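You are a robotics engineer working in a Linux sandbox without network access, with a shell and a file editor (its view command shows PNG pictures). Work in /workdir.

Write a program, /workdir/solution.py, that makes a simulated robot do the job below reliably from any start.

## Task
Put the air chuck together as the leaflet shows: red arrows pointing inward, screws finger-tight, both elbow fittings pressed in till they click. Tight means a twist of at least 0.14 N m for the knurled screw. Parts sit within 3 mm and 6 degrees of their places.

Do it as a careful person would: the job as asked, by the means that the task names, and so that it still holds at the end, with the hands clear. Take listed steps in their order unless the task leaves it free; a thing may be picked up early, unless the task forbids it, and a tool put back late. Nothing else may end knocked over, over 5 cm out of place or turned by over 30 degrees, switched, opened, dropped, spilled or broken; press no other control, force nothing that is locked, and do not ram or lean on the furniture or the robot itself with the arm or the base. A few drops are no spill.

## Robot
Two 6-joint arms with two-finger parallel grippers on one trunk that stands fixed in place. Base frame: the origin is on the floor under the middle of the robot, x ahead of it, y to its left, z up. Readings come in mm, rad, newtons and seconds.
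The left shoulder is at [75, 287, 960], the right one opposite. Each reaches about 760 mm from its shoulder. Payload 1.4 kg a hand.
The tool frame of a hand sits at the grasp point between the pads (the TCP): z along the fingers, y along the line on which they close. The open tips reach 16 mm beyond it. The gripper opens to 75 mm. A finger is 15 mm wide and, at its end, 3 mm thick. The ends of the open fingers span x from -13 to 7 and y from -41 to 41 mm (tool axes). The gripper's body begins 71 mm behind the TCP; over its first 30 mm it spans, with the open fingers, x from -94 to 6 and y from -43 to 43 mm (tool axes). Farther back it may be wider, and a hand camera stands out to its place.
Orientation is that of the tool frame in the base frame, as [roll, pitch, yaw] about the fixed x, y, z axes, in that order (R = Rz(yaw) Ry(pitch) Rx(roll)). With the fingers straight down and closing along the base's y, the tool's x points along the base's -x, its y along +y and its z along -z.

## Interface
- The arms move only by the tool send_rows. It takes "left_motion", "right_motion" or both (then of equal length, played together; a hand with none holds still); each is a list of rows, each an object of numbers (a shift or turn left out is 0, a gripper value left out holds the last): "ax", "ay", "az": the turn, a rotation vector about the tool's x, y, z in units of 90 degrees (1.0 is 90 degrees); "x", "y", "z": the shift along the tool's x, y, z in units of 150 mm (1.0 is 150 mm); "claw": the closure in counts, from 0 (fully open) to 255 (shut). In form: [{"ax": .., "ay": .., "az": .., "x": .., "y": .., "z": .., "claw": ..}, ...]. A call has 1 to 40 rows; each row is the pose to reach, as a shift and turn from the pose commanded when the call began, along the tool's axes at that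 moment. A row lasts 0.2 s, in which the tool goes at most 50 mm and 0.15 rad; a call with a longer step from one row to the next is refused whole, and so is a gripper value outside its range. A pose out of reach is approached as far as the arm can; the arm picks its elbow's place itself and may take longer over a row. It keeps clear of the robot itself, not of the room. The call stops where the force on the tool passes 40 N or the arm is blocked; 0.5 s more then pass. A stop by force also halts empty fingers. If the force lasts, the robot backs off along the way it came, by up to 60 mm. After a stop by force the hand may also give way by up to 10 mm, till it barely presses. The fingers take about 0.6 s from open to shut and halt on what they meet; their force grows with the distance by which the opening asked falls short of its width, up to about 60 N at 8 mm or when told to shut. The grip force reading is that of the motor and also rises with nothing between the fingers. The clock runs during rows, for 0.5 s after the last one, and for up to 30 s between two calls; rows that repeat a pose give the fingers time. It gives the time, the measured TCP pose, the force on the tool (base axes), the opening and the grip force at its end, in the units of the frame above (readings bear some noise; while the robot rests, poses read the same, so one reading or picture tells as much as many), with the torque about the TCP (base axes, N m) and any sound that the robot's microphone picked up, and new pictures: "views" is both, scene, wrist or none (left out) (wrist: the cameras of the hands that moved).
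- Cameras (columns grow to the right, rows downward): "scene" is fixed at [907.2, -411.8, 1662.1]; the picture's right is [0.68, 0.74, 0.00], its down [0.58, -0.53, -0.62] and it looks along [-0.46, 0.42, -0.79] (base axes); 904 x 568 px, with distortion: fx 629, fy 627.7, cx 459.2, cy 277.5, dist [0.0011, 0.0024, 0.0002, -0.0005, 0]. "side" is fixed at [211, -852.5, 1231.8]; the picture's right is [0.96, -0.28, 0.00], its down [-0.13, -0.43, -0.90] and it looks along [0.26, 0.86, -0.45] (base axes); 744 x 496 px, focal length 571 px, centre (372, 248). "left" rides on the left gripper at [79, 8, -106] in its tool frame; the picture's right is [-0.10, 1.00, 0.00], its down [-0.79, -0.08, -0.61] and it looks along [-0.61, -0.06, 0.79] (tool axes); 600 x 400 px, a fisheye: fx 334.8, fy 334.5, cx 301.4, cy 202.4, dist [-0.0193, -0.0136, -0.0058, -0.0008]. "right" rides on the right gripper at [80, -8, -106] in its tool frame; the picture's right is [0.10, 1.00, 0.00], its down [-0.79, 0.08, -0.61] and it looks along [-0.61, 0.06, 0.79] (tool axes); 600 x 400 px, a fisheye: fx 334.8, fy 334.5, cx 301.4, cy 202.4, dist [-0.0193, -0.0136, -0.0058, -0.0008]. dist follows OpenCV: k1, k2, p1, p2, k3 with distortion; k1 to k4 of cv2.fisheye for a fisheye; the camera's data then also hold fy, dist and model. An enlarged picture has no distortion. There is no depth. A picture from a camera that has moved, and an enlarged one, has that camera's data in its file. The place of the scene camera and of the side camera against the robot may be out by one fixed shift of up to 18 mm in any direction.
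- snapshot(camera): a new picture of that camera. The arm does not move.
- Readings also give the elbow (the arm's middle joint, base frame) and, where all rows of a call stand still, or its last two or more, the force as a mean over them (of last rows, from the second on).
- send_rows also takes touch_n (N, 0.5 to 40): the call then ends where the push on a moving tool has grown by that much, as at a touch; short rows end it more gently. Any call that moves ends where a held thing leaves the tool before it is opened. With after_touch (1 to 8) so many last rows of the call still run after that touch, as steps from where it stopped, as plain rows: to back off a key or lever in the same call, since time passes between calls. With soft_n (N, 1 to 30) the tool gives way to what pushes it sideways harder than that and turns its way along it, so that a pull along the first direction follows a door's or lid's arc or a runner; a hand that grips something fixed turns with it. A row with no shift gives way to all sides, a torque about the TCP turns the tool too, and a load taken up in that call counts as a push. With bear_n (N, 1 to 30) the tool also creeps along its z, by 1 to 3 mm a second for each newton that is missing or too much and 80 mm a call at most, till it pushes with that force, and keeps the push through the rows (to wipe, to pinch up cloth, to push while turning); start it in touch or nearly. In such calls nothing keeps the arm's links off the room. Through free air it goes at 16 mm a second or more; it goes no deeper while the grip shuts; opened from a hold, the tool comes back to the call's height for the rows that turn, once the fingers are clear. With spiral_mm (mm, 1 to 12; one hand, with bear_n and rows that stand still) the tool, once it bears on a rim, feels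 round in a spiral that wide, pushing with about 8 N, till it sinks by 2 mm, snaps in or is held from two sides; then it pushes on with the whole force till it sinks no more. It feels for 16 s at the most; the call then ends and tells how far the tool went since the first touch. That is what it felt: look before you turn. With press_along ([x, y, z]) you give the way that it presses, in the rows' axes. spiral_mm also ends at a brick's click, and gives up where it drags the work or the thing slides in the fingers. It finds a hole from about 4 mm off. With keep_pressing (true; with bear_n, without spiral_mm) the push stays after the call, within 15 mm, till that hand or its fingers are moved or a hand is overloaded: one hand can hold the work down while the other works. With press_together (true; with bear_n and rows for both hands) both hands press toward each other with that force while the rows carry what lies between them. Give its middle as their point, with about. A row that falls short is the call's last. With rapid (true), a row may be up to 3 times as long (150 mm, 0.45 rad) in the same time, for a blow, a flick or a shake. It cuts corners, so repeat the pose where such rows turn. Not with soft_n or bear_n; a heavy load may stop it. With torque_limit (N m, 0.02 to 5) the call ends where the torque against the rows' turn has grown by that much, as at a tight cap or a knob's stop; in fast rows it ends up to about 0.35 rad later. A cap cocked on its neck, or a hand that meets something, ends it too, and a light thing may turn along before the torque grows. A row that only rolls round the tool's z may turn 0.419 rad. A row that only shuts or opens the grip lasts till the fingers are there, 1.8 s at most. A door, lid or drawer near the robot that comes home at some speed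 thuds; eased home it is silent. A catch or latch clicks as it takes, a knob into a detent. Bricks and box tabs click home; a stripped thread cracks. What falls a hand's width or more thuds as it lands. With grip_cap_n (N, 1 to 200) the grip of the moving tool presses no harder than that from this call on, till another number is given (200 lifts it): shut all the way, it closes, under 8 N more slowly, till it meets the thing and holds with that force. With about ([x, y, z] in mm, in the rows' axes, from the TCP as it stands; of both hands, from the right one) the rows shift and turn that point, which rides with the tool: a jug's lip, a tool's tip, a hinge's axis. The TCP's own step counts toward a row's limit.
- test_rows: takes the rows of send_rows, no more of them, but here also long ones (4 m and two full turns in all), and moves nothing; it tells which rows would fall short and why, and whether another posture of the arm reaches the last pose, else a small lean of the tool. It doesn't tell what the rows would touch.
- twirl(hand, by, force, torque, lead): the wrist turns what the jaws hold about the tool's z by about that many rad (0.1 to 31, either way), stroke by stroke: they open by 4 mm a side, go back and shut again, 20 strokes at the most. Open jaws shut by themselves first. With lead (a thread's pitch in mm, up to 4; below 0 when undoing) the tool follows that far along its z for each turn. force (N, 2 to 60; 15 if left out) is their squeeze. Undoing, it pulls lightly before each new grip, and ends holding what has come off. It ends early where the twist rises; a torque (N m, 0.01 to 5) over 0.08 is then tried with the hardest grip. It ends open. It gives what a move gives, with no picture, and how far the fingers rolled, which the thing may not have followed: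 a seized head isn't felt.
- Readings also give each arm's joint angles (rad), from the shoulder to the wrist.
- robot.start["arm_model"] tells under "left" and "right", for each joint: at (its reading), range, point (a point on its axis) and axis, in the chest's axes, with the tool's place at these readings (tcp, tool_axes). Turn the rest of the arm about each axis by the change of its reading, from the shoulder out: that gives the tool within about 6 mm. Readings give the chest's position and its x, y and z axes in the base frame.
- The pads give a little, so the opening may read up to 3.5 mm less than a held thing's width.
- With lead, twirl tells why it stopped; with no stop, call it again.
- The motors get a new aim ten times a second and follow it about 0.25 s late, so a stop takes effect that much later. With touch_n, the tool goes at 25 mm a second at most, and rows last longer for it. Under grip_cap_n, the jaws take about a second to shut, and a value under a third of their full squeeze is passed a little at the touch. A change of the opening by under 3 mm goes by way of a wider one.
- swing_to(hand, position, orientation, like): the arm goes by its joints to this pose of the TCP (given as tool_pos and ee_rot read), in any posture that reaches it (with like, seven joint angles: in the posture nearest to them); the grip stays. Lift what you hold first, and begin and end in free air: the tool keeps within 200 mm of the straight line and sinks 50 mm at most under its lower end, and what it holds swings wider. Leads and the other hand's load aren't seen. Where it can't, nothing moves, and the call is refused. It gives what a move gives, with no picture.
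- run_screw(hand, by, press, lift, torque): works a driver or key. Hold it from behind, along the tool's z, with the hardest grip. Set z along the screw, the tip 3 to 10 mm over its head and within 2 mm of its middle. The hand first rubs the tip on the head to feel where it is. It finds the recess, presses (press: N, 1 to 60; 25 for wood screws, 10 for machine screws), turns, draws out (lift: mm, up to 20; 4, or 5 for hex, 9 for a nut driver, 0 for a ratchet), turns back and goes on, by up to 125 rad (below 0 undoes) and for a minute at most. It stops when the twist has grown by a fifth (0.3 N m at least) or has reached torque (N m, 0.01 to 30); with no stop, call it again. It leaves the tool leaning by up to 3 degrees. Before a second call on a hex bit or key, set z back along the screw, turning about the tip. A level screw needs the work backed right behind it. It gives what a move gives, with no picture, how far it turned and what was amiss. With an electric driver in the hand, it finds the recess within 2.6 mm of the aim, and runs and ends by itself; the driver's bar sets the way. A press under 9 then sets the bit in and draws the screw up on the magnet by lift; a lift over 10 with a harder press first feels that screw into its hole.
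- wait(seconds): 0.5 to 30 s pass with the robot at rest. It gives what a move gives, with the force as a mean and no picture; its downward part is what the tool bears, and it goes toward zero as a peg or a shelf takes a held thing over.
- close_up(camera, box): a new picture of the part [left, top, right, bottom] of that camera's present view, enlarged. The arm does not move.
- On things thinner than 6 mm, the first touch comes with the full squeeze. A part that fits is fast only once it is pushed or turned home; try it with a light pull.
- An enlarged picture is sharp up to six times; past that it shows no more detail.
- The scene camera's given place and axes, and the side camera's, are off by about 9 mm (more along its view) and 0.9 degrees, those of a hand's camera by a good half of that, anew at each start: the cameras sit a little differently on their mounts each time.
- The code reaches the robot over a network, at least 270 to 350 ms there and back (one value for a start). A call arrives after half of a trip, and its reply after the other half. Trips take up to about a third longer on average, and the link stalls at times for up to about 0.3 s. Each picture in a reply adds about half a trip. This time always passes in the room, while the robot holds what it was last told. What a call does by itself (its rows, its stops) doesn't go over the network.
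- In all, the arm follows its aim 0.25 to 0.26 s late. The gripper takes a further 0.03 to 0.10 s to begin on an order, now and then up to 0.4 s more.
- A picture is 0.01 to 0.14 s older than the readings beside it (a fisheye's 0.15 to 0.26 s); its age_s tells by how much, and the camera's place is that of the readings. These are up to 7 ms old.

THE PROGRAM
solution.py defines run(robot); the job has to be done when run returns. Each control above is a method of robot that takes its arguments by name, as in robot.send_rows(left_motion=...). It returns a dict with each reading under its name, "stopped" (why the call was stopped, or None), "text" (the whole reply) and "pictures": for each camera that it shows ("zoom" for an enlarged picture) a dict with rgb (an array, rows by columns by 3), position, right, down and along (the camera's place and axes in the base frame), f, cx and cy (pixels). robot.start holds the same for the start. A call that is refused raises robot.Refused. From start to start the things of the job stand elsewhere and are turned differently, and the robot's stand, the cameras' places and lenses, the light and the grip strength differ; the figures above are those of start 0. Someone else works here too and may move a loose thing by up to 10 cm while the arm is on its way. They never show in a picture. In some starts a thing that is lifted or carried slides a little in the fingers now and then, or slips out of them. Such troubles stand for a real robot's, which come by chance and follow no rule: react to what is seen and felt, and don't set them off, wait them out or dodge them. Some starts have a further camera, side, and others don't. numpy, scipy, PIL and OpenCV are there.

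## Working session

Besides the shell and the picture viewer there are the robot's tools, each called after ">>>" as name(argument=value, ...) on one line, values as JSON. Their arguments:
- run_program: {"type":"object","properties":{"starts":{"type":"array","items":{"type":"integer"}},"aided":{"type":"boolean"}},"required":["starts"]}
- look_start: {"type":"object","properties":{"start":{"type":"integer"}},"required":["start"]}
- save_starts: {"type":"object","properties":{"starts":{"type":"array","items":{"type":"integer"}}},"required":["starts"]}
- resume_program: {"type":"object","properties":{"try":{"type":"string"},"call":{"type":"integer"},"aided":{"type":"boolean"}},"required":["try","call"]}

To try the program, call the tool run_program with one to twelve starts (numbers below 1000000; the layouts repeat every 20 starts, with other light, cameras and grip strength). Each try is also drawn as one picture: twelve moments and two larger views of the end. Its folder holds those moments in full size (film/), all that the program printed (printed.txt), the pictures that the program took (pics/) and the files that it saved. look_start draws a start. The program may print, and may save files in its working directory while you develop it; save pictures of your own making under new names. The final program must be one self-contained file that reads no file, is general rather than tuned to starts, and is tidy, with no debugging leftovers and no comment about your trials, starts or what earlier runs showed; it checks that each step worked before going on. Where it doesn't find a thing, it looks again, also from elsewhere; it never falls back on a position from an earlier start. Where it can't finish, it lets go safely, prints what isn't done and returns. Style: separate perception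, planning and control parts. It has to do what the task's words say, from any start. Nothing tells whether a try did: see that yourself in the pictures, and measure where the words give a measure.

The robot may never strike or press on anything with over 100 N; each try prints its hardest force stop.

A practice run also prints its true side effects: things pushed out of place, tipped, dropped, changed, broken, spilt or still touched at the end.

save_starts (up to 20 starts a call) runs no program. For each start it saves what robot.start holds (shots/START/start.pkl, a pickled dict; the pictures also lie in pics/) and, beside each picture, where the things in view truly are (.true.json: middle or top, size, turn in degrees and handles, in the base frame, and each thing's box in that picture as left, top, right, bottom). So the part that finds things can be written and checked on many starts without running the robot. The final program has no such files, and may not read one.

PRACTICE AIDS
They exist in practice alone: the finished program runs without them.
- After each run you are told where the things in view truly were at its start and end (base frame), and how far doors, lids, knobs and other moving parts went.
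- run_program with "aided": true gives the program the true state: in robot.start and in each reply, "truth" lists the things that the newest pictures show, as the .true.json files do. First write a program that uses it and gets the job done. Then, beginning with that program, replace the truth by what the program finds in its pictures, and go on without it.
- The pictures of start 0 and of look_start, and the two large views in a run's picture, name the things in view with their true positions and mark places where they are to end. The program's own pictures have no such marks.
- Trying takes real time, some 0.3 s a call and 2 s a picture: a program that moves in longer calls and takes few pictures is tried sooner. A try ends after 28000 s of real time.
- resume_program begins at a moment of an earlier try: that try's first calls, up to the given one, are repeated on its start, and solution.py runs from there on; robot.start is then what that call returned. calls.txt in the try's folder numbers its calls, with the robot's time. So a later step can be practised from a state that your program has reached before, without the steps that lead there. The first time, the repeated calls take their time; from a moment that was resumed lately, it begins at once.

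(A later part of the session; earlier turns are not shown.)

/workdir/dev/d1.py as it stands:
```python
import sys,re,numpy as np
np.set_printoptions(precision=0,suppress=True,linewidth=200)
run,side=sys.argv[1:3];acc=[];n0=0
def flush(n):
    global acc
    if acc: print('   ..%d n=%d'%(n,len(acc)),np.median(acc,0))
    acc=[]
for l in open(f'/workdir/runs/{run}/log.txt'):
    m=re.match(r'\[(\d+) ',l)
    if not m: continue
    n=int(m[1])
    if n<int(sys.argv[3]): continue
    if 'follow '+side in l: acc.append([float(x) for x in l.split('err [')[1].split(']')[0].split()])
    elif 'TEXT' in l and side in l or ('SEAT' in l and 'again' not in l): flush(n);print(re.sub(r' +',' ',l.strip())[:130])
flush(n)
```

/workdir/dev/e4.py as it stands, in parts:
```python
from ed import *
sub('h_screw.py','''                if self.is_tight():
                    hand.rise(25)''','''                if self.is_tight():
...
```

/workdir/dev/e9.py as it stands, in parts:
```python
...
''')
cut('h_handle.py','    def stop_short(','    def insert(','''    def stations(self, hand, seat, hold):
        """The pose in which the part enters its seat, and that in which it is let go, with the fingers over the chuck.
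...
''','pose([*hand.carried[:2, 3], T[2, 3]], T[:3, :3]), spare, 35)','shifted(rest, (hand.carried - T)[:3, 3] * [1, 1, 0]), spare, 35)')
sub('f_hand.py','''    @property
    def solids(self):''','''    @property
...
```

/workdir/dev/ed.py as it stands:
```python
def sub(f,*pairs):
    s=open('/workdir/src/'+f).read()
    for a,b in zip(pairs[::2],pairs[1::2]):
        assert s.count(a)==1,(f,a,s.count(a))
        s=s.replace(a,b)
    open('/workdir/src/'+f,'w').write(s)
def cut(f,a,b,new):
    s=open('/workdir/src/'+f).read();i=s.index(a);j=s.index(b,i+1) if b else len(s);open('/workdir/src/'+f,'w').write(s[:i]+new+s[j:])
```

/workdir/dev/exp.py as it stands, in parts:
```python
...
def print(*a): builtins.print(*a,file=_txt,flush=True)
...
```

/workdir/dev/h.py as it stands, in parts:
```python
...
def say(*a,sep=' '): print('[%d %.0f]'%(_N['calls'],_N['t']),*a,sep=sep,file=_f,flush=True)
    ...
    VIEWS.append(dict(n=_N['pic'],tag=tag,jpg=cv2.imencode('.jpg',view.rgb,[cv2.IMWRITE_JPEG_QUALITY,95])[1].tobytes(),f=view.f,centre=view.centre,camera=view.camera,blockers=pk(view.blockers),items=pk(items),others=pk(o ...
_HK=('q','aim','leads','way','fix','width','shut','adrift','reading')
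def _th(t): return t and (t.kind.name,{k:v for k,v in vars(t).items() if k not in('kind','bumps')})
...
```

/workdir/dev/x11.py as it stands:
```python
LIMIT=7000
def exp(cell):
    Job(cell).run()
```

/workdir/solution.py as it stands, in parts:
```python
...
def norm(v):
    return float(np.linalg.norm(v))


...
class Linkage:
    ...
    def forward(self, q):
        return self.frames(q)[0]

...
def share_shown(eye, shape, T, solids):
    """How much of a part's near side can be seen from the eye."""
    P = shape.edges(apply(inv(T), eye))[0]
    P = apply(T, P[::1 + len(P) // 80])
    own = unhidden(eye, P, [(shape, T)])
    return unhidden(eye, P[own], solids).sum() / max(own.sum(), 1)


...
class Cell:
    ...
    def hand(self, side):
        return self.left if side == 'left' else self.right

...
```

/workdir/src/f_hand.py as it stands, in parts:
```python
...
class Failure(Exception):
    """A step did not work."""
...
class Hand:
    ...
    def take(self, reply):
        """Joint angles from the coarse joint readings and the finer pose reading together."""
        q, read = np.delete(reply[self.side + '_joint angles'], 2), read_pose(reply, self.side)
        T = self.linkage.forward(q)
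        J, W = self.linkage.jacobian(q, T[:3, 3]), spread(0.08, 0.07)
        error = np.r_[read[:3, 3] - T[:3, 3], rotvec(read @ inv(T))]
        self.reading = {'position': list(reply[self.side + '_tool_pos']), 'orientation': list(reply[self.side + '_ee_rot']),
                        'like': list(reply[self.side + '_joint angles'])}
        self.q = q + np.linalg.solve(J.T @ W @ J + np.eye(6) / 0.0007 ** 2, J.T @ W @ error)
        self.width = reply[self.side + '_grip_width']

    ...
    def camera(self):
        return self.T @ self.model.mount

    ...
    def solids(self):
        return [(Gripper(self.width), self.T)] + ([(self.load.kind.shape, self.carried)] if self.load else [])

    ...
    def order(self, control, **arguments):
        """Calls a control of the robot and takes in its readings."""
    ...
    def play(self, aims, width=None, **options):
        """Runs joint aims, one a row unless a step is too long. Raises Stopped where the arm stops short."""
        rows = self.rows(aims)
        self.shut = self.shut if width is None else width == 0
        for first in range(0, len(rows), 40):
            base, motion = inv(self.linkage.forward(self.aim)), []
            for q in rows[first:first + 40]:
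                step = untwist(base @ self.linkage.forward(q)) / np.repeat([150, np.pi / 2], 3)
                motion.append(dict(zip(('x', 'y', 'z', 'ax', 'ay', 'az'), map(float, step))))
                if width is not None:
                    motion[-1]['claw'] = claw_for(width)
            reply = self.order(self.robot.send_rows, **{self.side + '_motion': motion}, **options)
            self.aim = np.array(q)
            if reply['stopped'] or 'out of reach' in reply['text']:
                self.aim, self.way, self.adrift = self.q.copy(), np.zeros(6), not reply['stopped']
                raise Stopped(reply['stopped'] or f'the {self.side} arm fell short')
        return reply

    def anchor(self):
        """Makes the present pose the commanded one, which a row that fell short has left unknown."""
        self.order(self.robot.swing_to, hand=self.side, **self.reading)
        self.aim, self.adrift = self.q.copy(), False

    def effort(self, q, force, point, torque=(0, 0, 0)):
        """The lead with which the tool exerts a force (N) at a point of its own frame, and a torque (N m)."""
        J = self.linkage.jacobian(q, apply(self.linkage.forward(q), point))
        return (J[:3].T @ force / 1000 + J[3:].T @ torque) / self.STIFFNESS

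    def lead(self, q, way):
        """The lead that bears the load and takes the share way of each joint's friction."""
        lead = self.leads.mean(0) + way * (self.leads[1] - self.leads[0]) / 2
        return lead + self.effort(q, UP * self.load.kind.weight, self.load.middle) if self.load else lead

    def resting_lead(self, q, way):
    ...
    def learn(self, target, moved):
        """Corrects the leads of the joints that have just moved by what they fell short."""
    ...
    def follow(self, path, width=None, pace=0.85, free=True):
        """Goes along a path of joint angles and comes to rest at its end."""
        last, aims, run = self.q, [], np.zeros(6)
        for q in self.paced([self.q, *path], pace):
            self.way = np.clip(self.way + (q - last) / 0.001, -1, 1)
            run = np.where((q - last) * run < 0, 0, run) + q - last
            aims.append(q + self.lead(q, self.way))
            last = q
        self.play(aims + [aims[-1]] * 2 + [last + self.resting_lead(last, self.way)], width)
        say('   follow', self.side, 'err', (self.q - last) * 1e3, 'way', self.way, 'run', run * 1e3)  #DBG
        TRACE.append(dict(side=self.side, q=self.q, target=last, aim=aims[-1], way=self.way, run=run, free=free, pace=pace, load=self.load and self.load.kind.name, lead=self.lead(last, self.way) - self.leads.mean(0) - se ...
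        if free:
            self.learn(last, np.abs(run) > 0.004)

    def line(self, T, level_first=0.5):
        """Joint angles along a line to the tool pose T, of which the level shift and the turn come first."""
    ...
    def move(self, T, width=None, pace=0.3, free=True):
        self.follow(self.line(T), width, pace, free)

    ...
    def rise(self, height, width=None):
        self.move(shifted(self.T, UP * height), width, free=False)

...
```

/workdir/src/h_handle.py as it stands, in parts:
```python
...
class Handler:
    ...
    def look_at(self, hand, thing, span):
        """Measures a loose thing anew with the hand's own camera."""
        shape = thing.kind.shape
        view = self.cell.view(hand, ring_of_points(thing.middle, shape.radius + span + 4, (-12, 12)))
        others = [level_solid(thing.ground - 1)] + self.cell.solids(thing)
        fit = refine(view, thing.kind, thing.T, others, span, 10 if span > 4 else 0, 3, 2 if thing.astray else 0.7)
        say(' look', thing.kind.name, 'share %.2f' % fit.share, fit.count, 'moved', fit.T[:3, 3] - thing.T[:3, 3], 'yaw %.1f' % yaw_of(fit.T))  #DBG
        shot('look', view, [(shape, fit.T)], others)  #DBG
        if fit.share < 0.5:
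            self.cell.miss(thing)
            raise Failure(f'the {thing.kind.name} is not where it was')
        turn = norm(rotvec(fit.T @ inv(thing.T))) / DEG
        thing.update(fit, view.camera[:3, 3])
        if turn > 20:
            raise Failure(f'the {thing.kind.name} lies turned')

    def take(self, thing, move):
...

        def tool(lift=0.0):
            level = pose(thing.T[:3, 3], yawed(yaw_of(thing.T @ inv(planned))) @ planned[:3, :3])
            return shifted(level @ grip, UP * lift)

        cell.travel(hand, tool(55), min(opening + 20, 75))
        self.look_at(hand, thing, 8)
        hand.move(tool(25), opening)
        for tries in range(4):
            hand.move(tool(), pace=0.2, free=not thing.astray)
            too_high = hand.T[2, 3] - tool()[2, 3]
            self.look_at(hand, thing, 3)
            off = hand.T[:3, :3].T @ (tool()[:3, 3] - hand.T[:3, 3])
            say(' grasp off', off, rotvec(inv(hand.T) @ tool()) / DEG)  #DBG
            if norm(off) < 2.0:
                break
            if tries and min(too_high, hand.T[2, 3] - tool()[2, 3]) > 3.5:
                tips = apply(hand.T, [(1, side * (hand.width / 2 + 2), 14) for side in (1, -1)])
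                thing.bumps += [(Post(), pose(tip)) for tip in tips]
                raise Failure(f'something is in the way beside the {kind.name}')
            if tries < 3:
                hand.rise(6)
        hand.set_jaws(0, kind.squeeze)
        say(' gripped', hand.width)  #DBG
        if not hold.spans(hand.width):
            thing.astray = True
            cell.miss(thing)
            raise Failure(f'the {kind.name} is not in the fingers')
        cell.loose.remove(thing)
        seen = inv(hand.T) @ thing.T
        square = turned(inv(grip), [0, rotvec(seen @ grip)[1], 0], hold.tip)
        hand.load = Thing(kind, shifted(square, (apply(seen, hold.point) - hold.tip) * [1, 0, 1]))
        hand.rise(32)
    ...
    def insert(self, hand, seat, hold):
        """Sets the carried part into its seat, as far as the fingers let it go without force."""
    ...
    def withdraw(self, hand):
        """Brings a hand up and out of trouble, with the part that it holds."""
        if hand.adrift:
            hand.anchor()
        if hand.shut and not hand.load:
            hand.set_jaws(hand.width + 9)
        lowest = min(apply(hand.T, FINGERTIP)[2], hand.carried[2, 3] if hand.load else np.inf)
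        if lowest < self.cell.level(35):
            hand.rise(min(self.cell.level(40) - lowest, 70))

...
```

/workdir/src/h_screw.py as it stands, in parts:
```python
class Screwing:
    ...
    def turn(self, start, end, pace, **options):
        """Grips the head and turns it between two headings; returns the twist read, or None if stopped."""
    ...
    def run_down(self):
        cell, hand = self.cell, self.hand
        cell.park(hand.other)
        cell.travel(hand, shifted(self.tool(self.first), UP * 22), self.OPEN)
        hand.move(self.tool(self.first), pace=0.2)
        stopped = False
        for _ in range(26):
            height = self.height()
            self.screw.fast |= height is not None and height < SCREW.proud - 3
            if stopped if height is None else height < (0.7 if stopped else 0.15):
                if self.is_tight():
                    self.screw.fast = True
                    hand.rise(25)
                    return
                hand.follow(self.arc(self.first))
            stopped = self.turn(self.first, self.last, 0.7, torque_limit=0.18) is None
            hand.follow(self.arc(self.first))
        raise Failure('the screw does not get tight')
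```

```bash
cd /workdir && W=200 N=75 dev/L 026_start140 "877 2503. PLAN" | cut -c1-150; grep -E "^\[(89[0-9]|9[0-3][0-9]) .* shot" runs/026_start140/log.txt | awk '{print $1,$4,$5}' | tr '\n' ' '
```

```text
877 PLAN screw right True tilt 44 hd -0 1 [0. 0. 22.] 20 spare 7.0 7.0 up [-0.1 0. 1. ] [-0. -0. 1.]
879 look screw share 0.89 82 moved [3.34 1.67 -2.32] yaw 0.0
882 look screw share 0.71 54 moved [-15.52 -1.84 2.69] yaw 0.0
882 grasp off [6.97 0.85 -8.51] [-0.09 -0.09 0.15]
885 look screw share 0.73 47 moved [-8.62 -0.8 1.16] yaw 0.0
885 grasp off [4.28 -0.03 -6.49] [0.51 0.28 0.65]
888 look screw share 0.73 57 moved [-11.49 -0.7 1.8 ] yaw 0.0
888 grasp off [6.37 1.88 -6.67] [-0.11 0.36 0.26]
891 look screw share 0.77 47 moved [-4.23 0.24 0.06] yaw 0.0
891 grasp off [4.17 1.42 -5.42] [0.17 0.22 0.48]
892 gripped 0.0
892 FAILURE the screw is not in the fingers
897 seek screw [429.82 -427.48 766.27] 70 0.76/0.75 [451. -426. 763.] [0.01 -0. 1. ] 0.68/0.62 [450. -426. 771.] [-0.18 -0.03 -0.98]
899 confirm 0.88/0.84 82 [449.32 -424.34 762.65] [0.16 -0.04 0.99] moved [-1.47 2.11 -0.79]
899 PLAN screw right True tilt 32 hd -10 1 [0. 0. 22.] 20 spare 7.0 7.0 up [0.2 -0. 1. ] [0. -0. 1.]
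901 look screw share 0.86 82 moved [1.48 0.04 1.21] yaw -10.1
904 look screw share 0.92 83 moved [2.05 -1.43 -1.47] yaw -10.2
904 grasp off [7.54 1.45 1.8 ] [-0.22 0.79 0.08]
907 look screw share 0.95 84 moved [2.17 1.83 -0.68] yaw -10.2
907 grasp off [6.61 1.91 0.63] [-0.03 0.49 0.41]
910 look screw share 0.92 84 moved [0.15 -1.15 -0.65] yaw -10.2
910 grasp off [6.49 0.17 0.52] [-0.23 0.41 0.05]
913 look screw share 0.95 85 moved [0.92 0.59 -0.26] yaw -10.2
913 grasp off [7.36 1.66 0.6 ] [0.07 0.75 0.65]
914 gripped 17.0
918 register right share 0.83 672 corr [-0.44 0.14 0.02] [0.09 -0.11 -0.09]
919 register left share 0.88 340 corr [-0.16 -2.12 2.53] [-0.19 -0.24 0.07]
919 measure share 0.73 183 change [-2.87 2.15 0.51 4.22 -0.45 -0.1 ]
920 approach off [-1.34 3.41] turn [0.38 0.48 -0.37] height 3.6
922 approach off [-0.62 3.63] turn [0.42 0.35 -0.39] height 6.5
924 approach off [-0.82 1.8 ] turn [0.27 -0.14 -0.37] height 3.5
925 register right share 0.85 626 corr [0.03 0.23 -0.33] [0.04 0.05 0.04]
926 register left share 0.82 419 corr [1.07 2.12 0.69] [-0.02 0.03 0.1 ]
926 measure share 0.78 180 change [-0.1 0.92 -0.06 2.18 -0.12 0.02]
926 trim off [-0.81 0.59]
927 trim off [-0.83 0.42]
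928 trim off [0.12 -0.46]
929 TEXT ['stopped in row 1 (right hand): the held thing left the tool']
929 FAILURE stopped in row 1 (right hand): the held thing left the tool
929 LOST screw [514.03 -33.35 814.24] 0.0 
930 TEXT ['heard: thud, thud']
933 seek screw [514.19 -34.14 834.22] 70
936 seek screw [514.19 -34.14 834.22] 120
939 seek screw [514.19 -34.14 834.22] 120 0.72/0.63 [587. 48. 831.] [0.02 -0. -1. ]
941 confirm 0.37/0.34 72 [597.09 48.53 821.59] [0.02 -0.06 -1. ] moved [10.3 0.97 -9.4 ]
944 seek screw [514.19 -34.14 834.22] 170
946 survey ('elbow', 0.82, 391.0, -435.0, 757.0, 1) ('elbow', 0.8, 390.0, -384.0, 757.0, 1) ('block', 0.86, 387.0, -290.0, 757.0, 4) ('block', 0.81, 3
948 survey ('elbow', 0.82, 391.0, -435.0, 757.0, 1) ('elbow', 0.8, 390.0, -384.0, 757.0, 1) ('block', 0.86, 387.0, -290.0, 757.0, 4) ('block', 0.81, 3
950 survey ('elbow', 0.82, 391.0, -435.0, 757.0, 1) ('elbow', 0.8, 390.0, -384.0, 757.0, 1) ('block', 0.86, 387.0, -290.0, 757.0, 4) ('block', 0.81, 3
952 survey ('elbow', 0.82, 391.0, -435.0, 757.0, 1) ('elbow', 0.8, 390.0, -384.0, 757.0, 1) ('block', 0.86, 387.0, -290.0, 757.0, 4) ('block', 0.81, 3
954 survey ('elbow', 0.82, 391.0, -435.0, 757.0, 1) ('elbow', 0.8, 390.0, -384.0, 757.0, 1) ('block', 0.86, 387.0, -290.0, 757.0, 4) ('block', 0.81, 3
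956 survey ('elbow', 0.82, 391.0, -435.0, 757.0, 1) ('elbow', 0.8, 390.0, -384.0, 757.0, 1) ('block', 0.86, 387.0, -290.0, 757.0, 4) ('block', 0.81, 3
959 seek screw [380 0 0] 110
961 seek screw [700 0 0] 110
964 seek screw [555.83 200. 0. ] 110
966 seek screw [380 200 0] 110
968 seek screw [700 200 0] 110
971 seek screw [555.83 -200. 0. ] 110
973 seek screw [380 -200 0] 110
975 seek screw [700 -200 0] 110
978 seek screw [555.83 400. 0. ] 110
980 seek screw [380 400 0] 110
982 seek screw [700 400 0] 110
985 seek screw [555.83 -400. 0. ] 110
987 seek screw [380 -400 0] 110
989 seek screw [700 -400 0] 110
[891 120 look [897 121 seek [899 122 confirm [901 123 look [904 124 look [907 125 look [910 126 look [913 127 look [919 128 measure [919 129 measure [926 130 measure [926 131 measure [933 132 seek [936 133 seek [939 134 seek 
```

```bash
cd /workdir && cat > dev/sc.py <<'E'
import sys,re,glob
for f in sorted(glob.glob(f'/workdir/runs/{sys.argv[1]}*/log.txt')):
    out=''
    for l in open(f):
        t=l.split()
        if 'strokes' in l: out+='\n'+f.split('start')[1].split('/')[0]+' '+re.sub(r"[(),']",'',l.split('strokes')[1].strip())+':'
        elif 'screw at' in l: out+=' %.1f'%float(l.split('[')[2].split(']')[0].split()[2])+('?' if float(t[4])<.6 else '')
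        elif len(t)>2 and t[2]=='turn': out+='!' if t[8]=='None' else ('(%.2f)'%float(t[8]) if abs(float(t[8]))>.2 else '');out+='w%s'%t[6] if float(t[6])<18 else ''
        elif 'poise' in l: out+=''
        elif 'proof' in l: out+=' PROOF %s %s'%(t[3],t[4])
        elif 'FAILURE' in l and out: out+=' F:'+l.split('FAILURE')[1].strip()[:25]
    print(out[:1500],end='')
E
python dev/sc.py 026 | sed 's/ F:[^F]*//g'; echo; grep -c poise runs/026_start146/log.txt; grep -c "\]  turn" runs/026_start146/log.txt; W=150 N=80 dev/L 026_start146 "1043 3066. === SEAT" "register"
```

```text
140 left 52 35 -80: 6.0 5.3 4.6! 4.8 4.9 3.9 3.2 3.0 2.5 2.1 1.5 1.5! 1.0! 1.3 0.5! 0.3 PROOF 0.04 0.13 -0.1 PROOF 0.06 0.11! 0.1(0.50) PROOF 0.03 0.5
140 right 52 80 -30: 6.0 5.5 5.1 4.7 4.2 3.6 3.3! 2.9 2.3 1.9 1.2 0.8 0.3 -0.2 PROOF 0.04 0.13! -0.1(0.44)w17.9 PROOF 0.08 0.44
140 left 28 50 -105: 5.8! 5.7! 5.1 4.5! 4.4! 4.5! 4.4! 4.4! 4.4! 4.5! 4.5! 4.4! 3.8! 3.3! 2.9 2.3! 1.6 1.1 0.4! -0.0 PROOF 0.1 0.1! -0.3(0.56) PROOF 0.08 0.56F:something is in the way bF:stopped in row 1 (right h
141 left 52 25 -80: 5.9 5.3 5.0 4.5 4.6 3.6 3.1 2.6 2.3 1.9 1.5 1.0 0.5 0.2! -0.1(0.38) PROOF 0.05 0.38
141 right 52 80 -30: 6.0! 5.3 5.0 4.5 4.2 3.7 3.2 2.7 2.3 1.8 1.3 0.7 0.2 0.0 PROOF 0.04 0.08! -0.1(0.45) PROOF 0.06 0.45
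141 left 40 45 -105: 5.9! 5.9 5.3 4.6 4.0 3.4 2.8 2.2 1.6 0.9 0.3! -0.1(0.36) PROOF 0.06 0.36F:something is in the way bF:something is in the way bF:something is in the way bF:no grip takes the screw tF:something is in the way bF:something is in the way bF:the screw is not where itF:something is in the way bF:no grip takes the screw t
146 left 52 30 -80: 6.0 5.5 5.0 4.6 4.1 3.5 3.0 2.6 2.2 1.9 1.2 0.8 0.2! 0.1 PROOF 0.07 0.06(0.25) -0.2(0.40) PROOF 0.08 0.4
146 right 52 80 -30: 5.7 5.4! 4.9 4.3 3.7 3.3 2.7 2.6 2.2 1.8 1.4 1.0 0.5 0.0 PROOF 0.09 0.11! -0.1(0.50) PROOF 0.03 0.5
146 left 40 45 -105: 6.0! 5.9 5.3 4.7 4.1 3.5 2.9 2.2 1.6w17.9 1.0 0.3! -0.1(0.53) PROOF 0.08 0.53F:something is in the way bF:something is in the way b
146 right 36 105 -45: 6.0! 5.4 4.7 4.1 3.5 2.9 2.2 1.6 0.9 0.3! -0.1(0.50) PROOF 0.06 0.5
96
55
1043 === SEAT elbow [-106. 25. -30.] 
1043 PLAN elbow right True tilt 24 hd 3 -0 [0. 0. 9.] 14 spare 7.0 7.0 up [-0. 0. 1.] [0. 0. 1.]
1045 look elbow share 0.78 150 moved [0.33 1.61 0.89] yaw 4.2
1048 look elbow share 0.80 152 moved [0.68 1.06 -0.61] yaw 4.6
1048 grasp off [-2.07 0.9 -1.15] [-0.1 -0.63 0.01]
1051 look elbow share 0.79 152 moved [0.3 0.33 -0.11] yaw 4.7
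1051 grasp off [0.44 0.47 -0.6 ] [0.3 -0.1 -0.09]
1052 gripped 12.4
1057 measure share 0.76 232 change [0.26 0.07 -0.22 -0.53 0.4 -0.67]
1058 approach off [3.04 1.03] turn [0.33 0.15 -0.16] height 5.5
1060 approach off [1.63 -1.5 ] turn [-0.29 0.17 -0.3 ] height 6.7
1062 measure share 0.76 231 change [0.04 -0.05 0.07 -0.01 -0.11 -0.12]
1062 trim off [2.36 -2.51]
1063 trim off [1.04 -0.85]
1064 trim off [0.04 0.6 ]
1065 landed [0.41 0.43 -0.44] [-0.94 -0.68 -0.18]
1066 swayed [-0.89 0.99 -5.52] [-0.98 -0.88 0.04]
1067 bedded [-0.85 1.27 -0.2 ] [-0.98 -1.1 0.38]
1069 TEXT ['heard: snap']
1069 click? 12 [-106.9 24.31 -32.36] [1.3, 2.0, 12.7] snap
1075 INSPECT elbow 2 share 0.77 298 [0.27 -0.06 0.03 -1.4 -1.42 0.47]
1075 CHECKPOINT n17 real 3882 cpu 362
1075 === SEAT elbow [-106. -25. -30.] 
1075 PLAN elbow right True tilt 16 hd 4 -0 [0. 0. 9.] 14 spare 7.0 7.0 up [-0. 0. 1.] [0. 0. 1.]
1077 look elbow share 0.77 149 moved [0.23 1.64 0.76] yaw 4.5
1080 look elbow share 0.79 150 moved [0.23 0.87 -0.14] yaw 4.6
1080 grasp off [-1.36 -0.42 -2.89] [0.44 -0.64 -0.04]
1083 look elbow share 0.82 149 moved [0.61 0.59 -0.16] yaw 4.5
1083 grasp off [0.6 1.11 -1.23] [-0.17 0.12 0.09]
1084 gripped 12.4
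1089 measure share 0.69 223 change [0.52 0.28 -0.91 0.32 0.87 -1.35]
1090 approach off [1.87 -0.44] turn [0.2 0.09 -0.37] height 3.8
1092 measure share 0.72 208 change [0.09 -0.16 0.22 -0.48 -0.91 0.11]
1092 trim off [1.38 0.7 ]
1093 trim off [-0.96 -0.2 ]
1094 trim off [0.66 0.2 ]
1095 landed [-1.04 -0.15 0.01] [-0.62 -0.89 0.46]
1096 swayed [0.26 -0.68 -1.86] [-0.88 -1.14 0.48]
1097 swayed [0.21 -0.86 -3.72] [-1.12 -1.31 0.42]
1098 bedded [0.47 -0.74 0.17] [-1.2 -1.65 0.55]
1100 click? 12 [-106.06 -26.73 -29.61] [0.1, 0.4, 10.9] 
1102 TEXT ['heard: snap']
1102 click? 15 [-106.05 -27.43 -33.13] [3.4, 2.1, 15.7] snap
1108 INSPECT elbow 2 share 0.74 275 [0.32 0.13 0.09 -1.21 -2.19 1.47]
1108 CHECKPOINT n18 real 3958 cpu 369
1108 === SEAT block [42. 0. 5.] again
1112 INSPECT block 2 share 0.69 194 [-0.08 -0.56 0.12 0.45 -1.35 0.38]
1112 CHECKPOINT n18 real 3970 cpu 371
1112 === SEAT block [0. 42. 5.] again
1115 INSPECT block 2 share 0.73 209 [0.28 -0.05 0.05 -0.57 -1.04 -0.44]
1115 CHECKPOINT n18 real 3979 cpu 373
1115 === SEAT block [0. -42. 5.] again
1119 INSPECT block 2 share 0.82 198 [-0.38 1.24 -0.03 3.28 1.44 0.73]
1119 CHECKPOINT n18 real 3992 cpu 377
1119 === SEAT block [-42. 0. 5.] again
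1122 INSPECT block 2 share 0.77 205 [-0.01 -0.13 0.18 -0.37 -0.58 0.31]
1122 CHECKPOINT n18 real 4002 cpu 379
```

```bash
cd /workdir && dev/T 4 400 026_start140:116,117,118,120
```

```text
(no output)
```

View /workdir/dev/t.png

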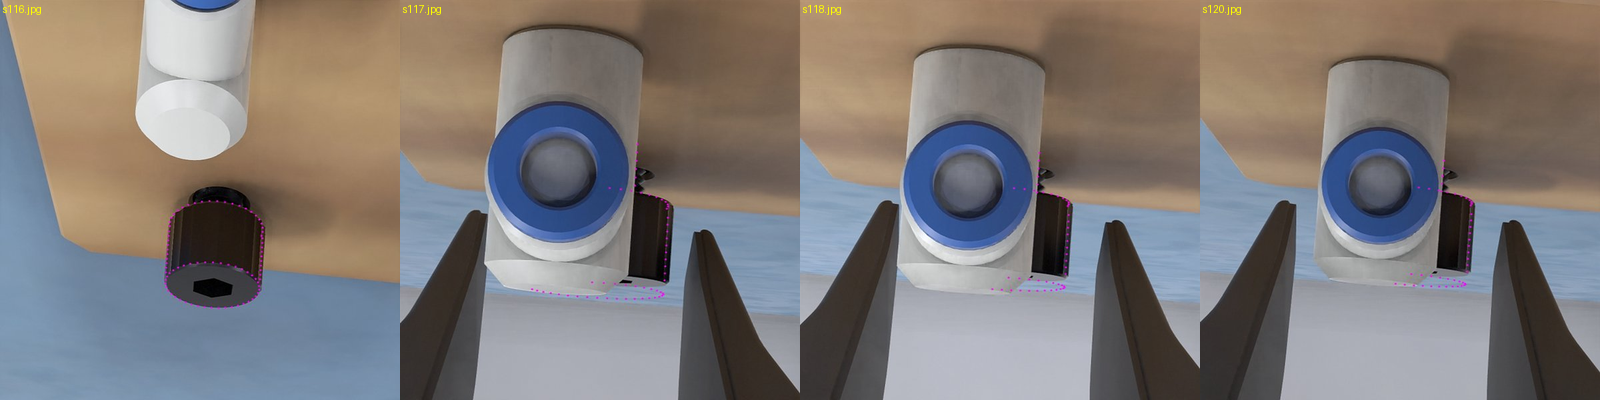

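```bash
cd /workdir/dev && cat > e11.py <<'E'
from ed import *
sub('f_hand.py','''        self.reading = {'position': list(reply[self.side + '_tool_pos']), 'orientation': list(reply[self.side + '_ee_rot']),
                        'like': list(reply[self.side + '_joint angles'])}
''','',
'''        rows = self.rows(aims)
        self.shut''','''        if self.adrift:
            self.anchor()
        rows = self.rows(aims)
        self.shut''',
'''self.aim, self.way, self.adrift = self.q.copy(), np.zeros(6), not reply['stopped']
''','''self.aim, self.way, self.adrift, self.other.adrift = self.q.copy(), np.zeros(6), True, True
''',
'''        if free:
            self.learn(last, np.abs(run) > 0.004)
''','''        if free:
            self.learn(last, np.abs(run) > 0.004)
            self.adrift |= norm((self.linkage.forward(self.q) - self.linkage.forward(last))[:3, 3]) > 7
''')
cut('f_hand.py','    def anchor(self)','    def effort','''    def anchor(self):
        """Makes the aim the commanded pose again; a stop of either hand, or a row that falls short, changes that."""
        T = self.linkage.forward(self.aim)
        before = self.q  #DBG
        try:
            reply = self.order(self.robot.swing_to, hand=self.side, position=T[:3, 3].tolist(),
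                               orientation=Rotation.from_matrix(T[:3, :3]).as_euler('xyz').tolist(),
                               like=np.insert(self.aim, 2, 0).tolist())
        except Failure:
            say('ANCHOR refused', self.side, traceback.format_exc().splitlines()[-1])  #DBG
            return
        say('ANCHOR', self.side, (self.q - before) * 1e3)  #DBG
        self.adrift = bool(reply['stopped'])

''')
sub('h_handle.py','''        if hand.adrift:
            hand.anchor()
''','',
'''        """Measures a loose thing anew with the hand's own camera."""
        shape = thing.kind.shape
        view =''','''        """Measures a loose thing anew with the hand's own camera, unless too much of it is hidden from there."""
        shape = thing.kind.shape
        if share_shown(hand.camera[:3, 3], shape, thing.T, self.cell.solids(thing)) < (0.4 if span > 4 else 0.75):
            say(' hidden', span)  #DBG
            return
        view =''',
'''        for tries in range(4):
            hand.move(tool(), pace''','''        for tries in range(5):
            hand.move(tool(), pace''',
'''            if norm(off) < 2.0:
''','''            if norm(off) < 2.0 + 0.4 * tries:
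''',
'''            if tries < 3:
                hand.rise(6)
''','''            hand.rise(6)
        else:
            raise Failure(f'the fingers do not get to the {kind.name}')
''')
sub('h_screw.py','''            stopped = self.turn(self.first, self.last, 0.7, torque_limit=0.18) is None
''','''            limit = {'torque_limit': self.TIGHT} if height is None or height < 1.3 else {}
            stopped = self.turn(self.first, self.last, 0.7, **limit) is None
''')
E
python e11.py && sed -i "s/,'adrift','reading')/,'adrift')/" h.py
cd .. && sed -i 's/LIMIT=7000/LIMIT=8000/' dev/x11.py && python dev/build.py dev/x11.py && python - <<'E'
import re,builtins,ast
src=open('/workdir/solution.py').read();t=ast.parse(src)
names={n.id for n in ast.walk(t) if isinstance(n,ast.Name) and isinstance(n.ctx,ast.Load)}
defs={n.id for n in ast.walk(t) if isinstance(n,ast.Name) and not isinstance(n.ctx,ast.Load)}|{n.name for n in ast.walk(t) if isinstance(n,(ast.FunctionDef,ast.ClassDef))}|{n.arg for n in ast.walk(t) if isinstance(n,ast.arg)}|{(a.asname or a.name) for n in ast.walk(t) if isinstance(n,(ast.Import,ast.ImportFrom)) for a in n.names}|{n.name for n in ast.walk(t) if isinstance(n,ast.ExceptHandler)}
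print(names-defs-set(dir(builtins)))
E
grep -n "reading" src/*.py | head
```

```text
2669 lines
set()
src/b_arm.py:115:        """The readings at which the tool truly has the pose T."""
src/f_hand.py:65:        """Joint angles from the coarse joint readings and the finer pose reading together."""
src/f_hand.py:112:        """Calls a control of the robot and takes in its readings."""
```

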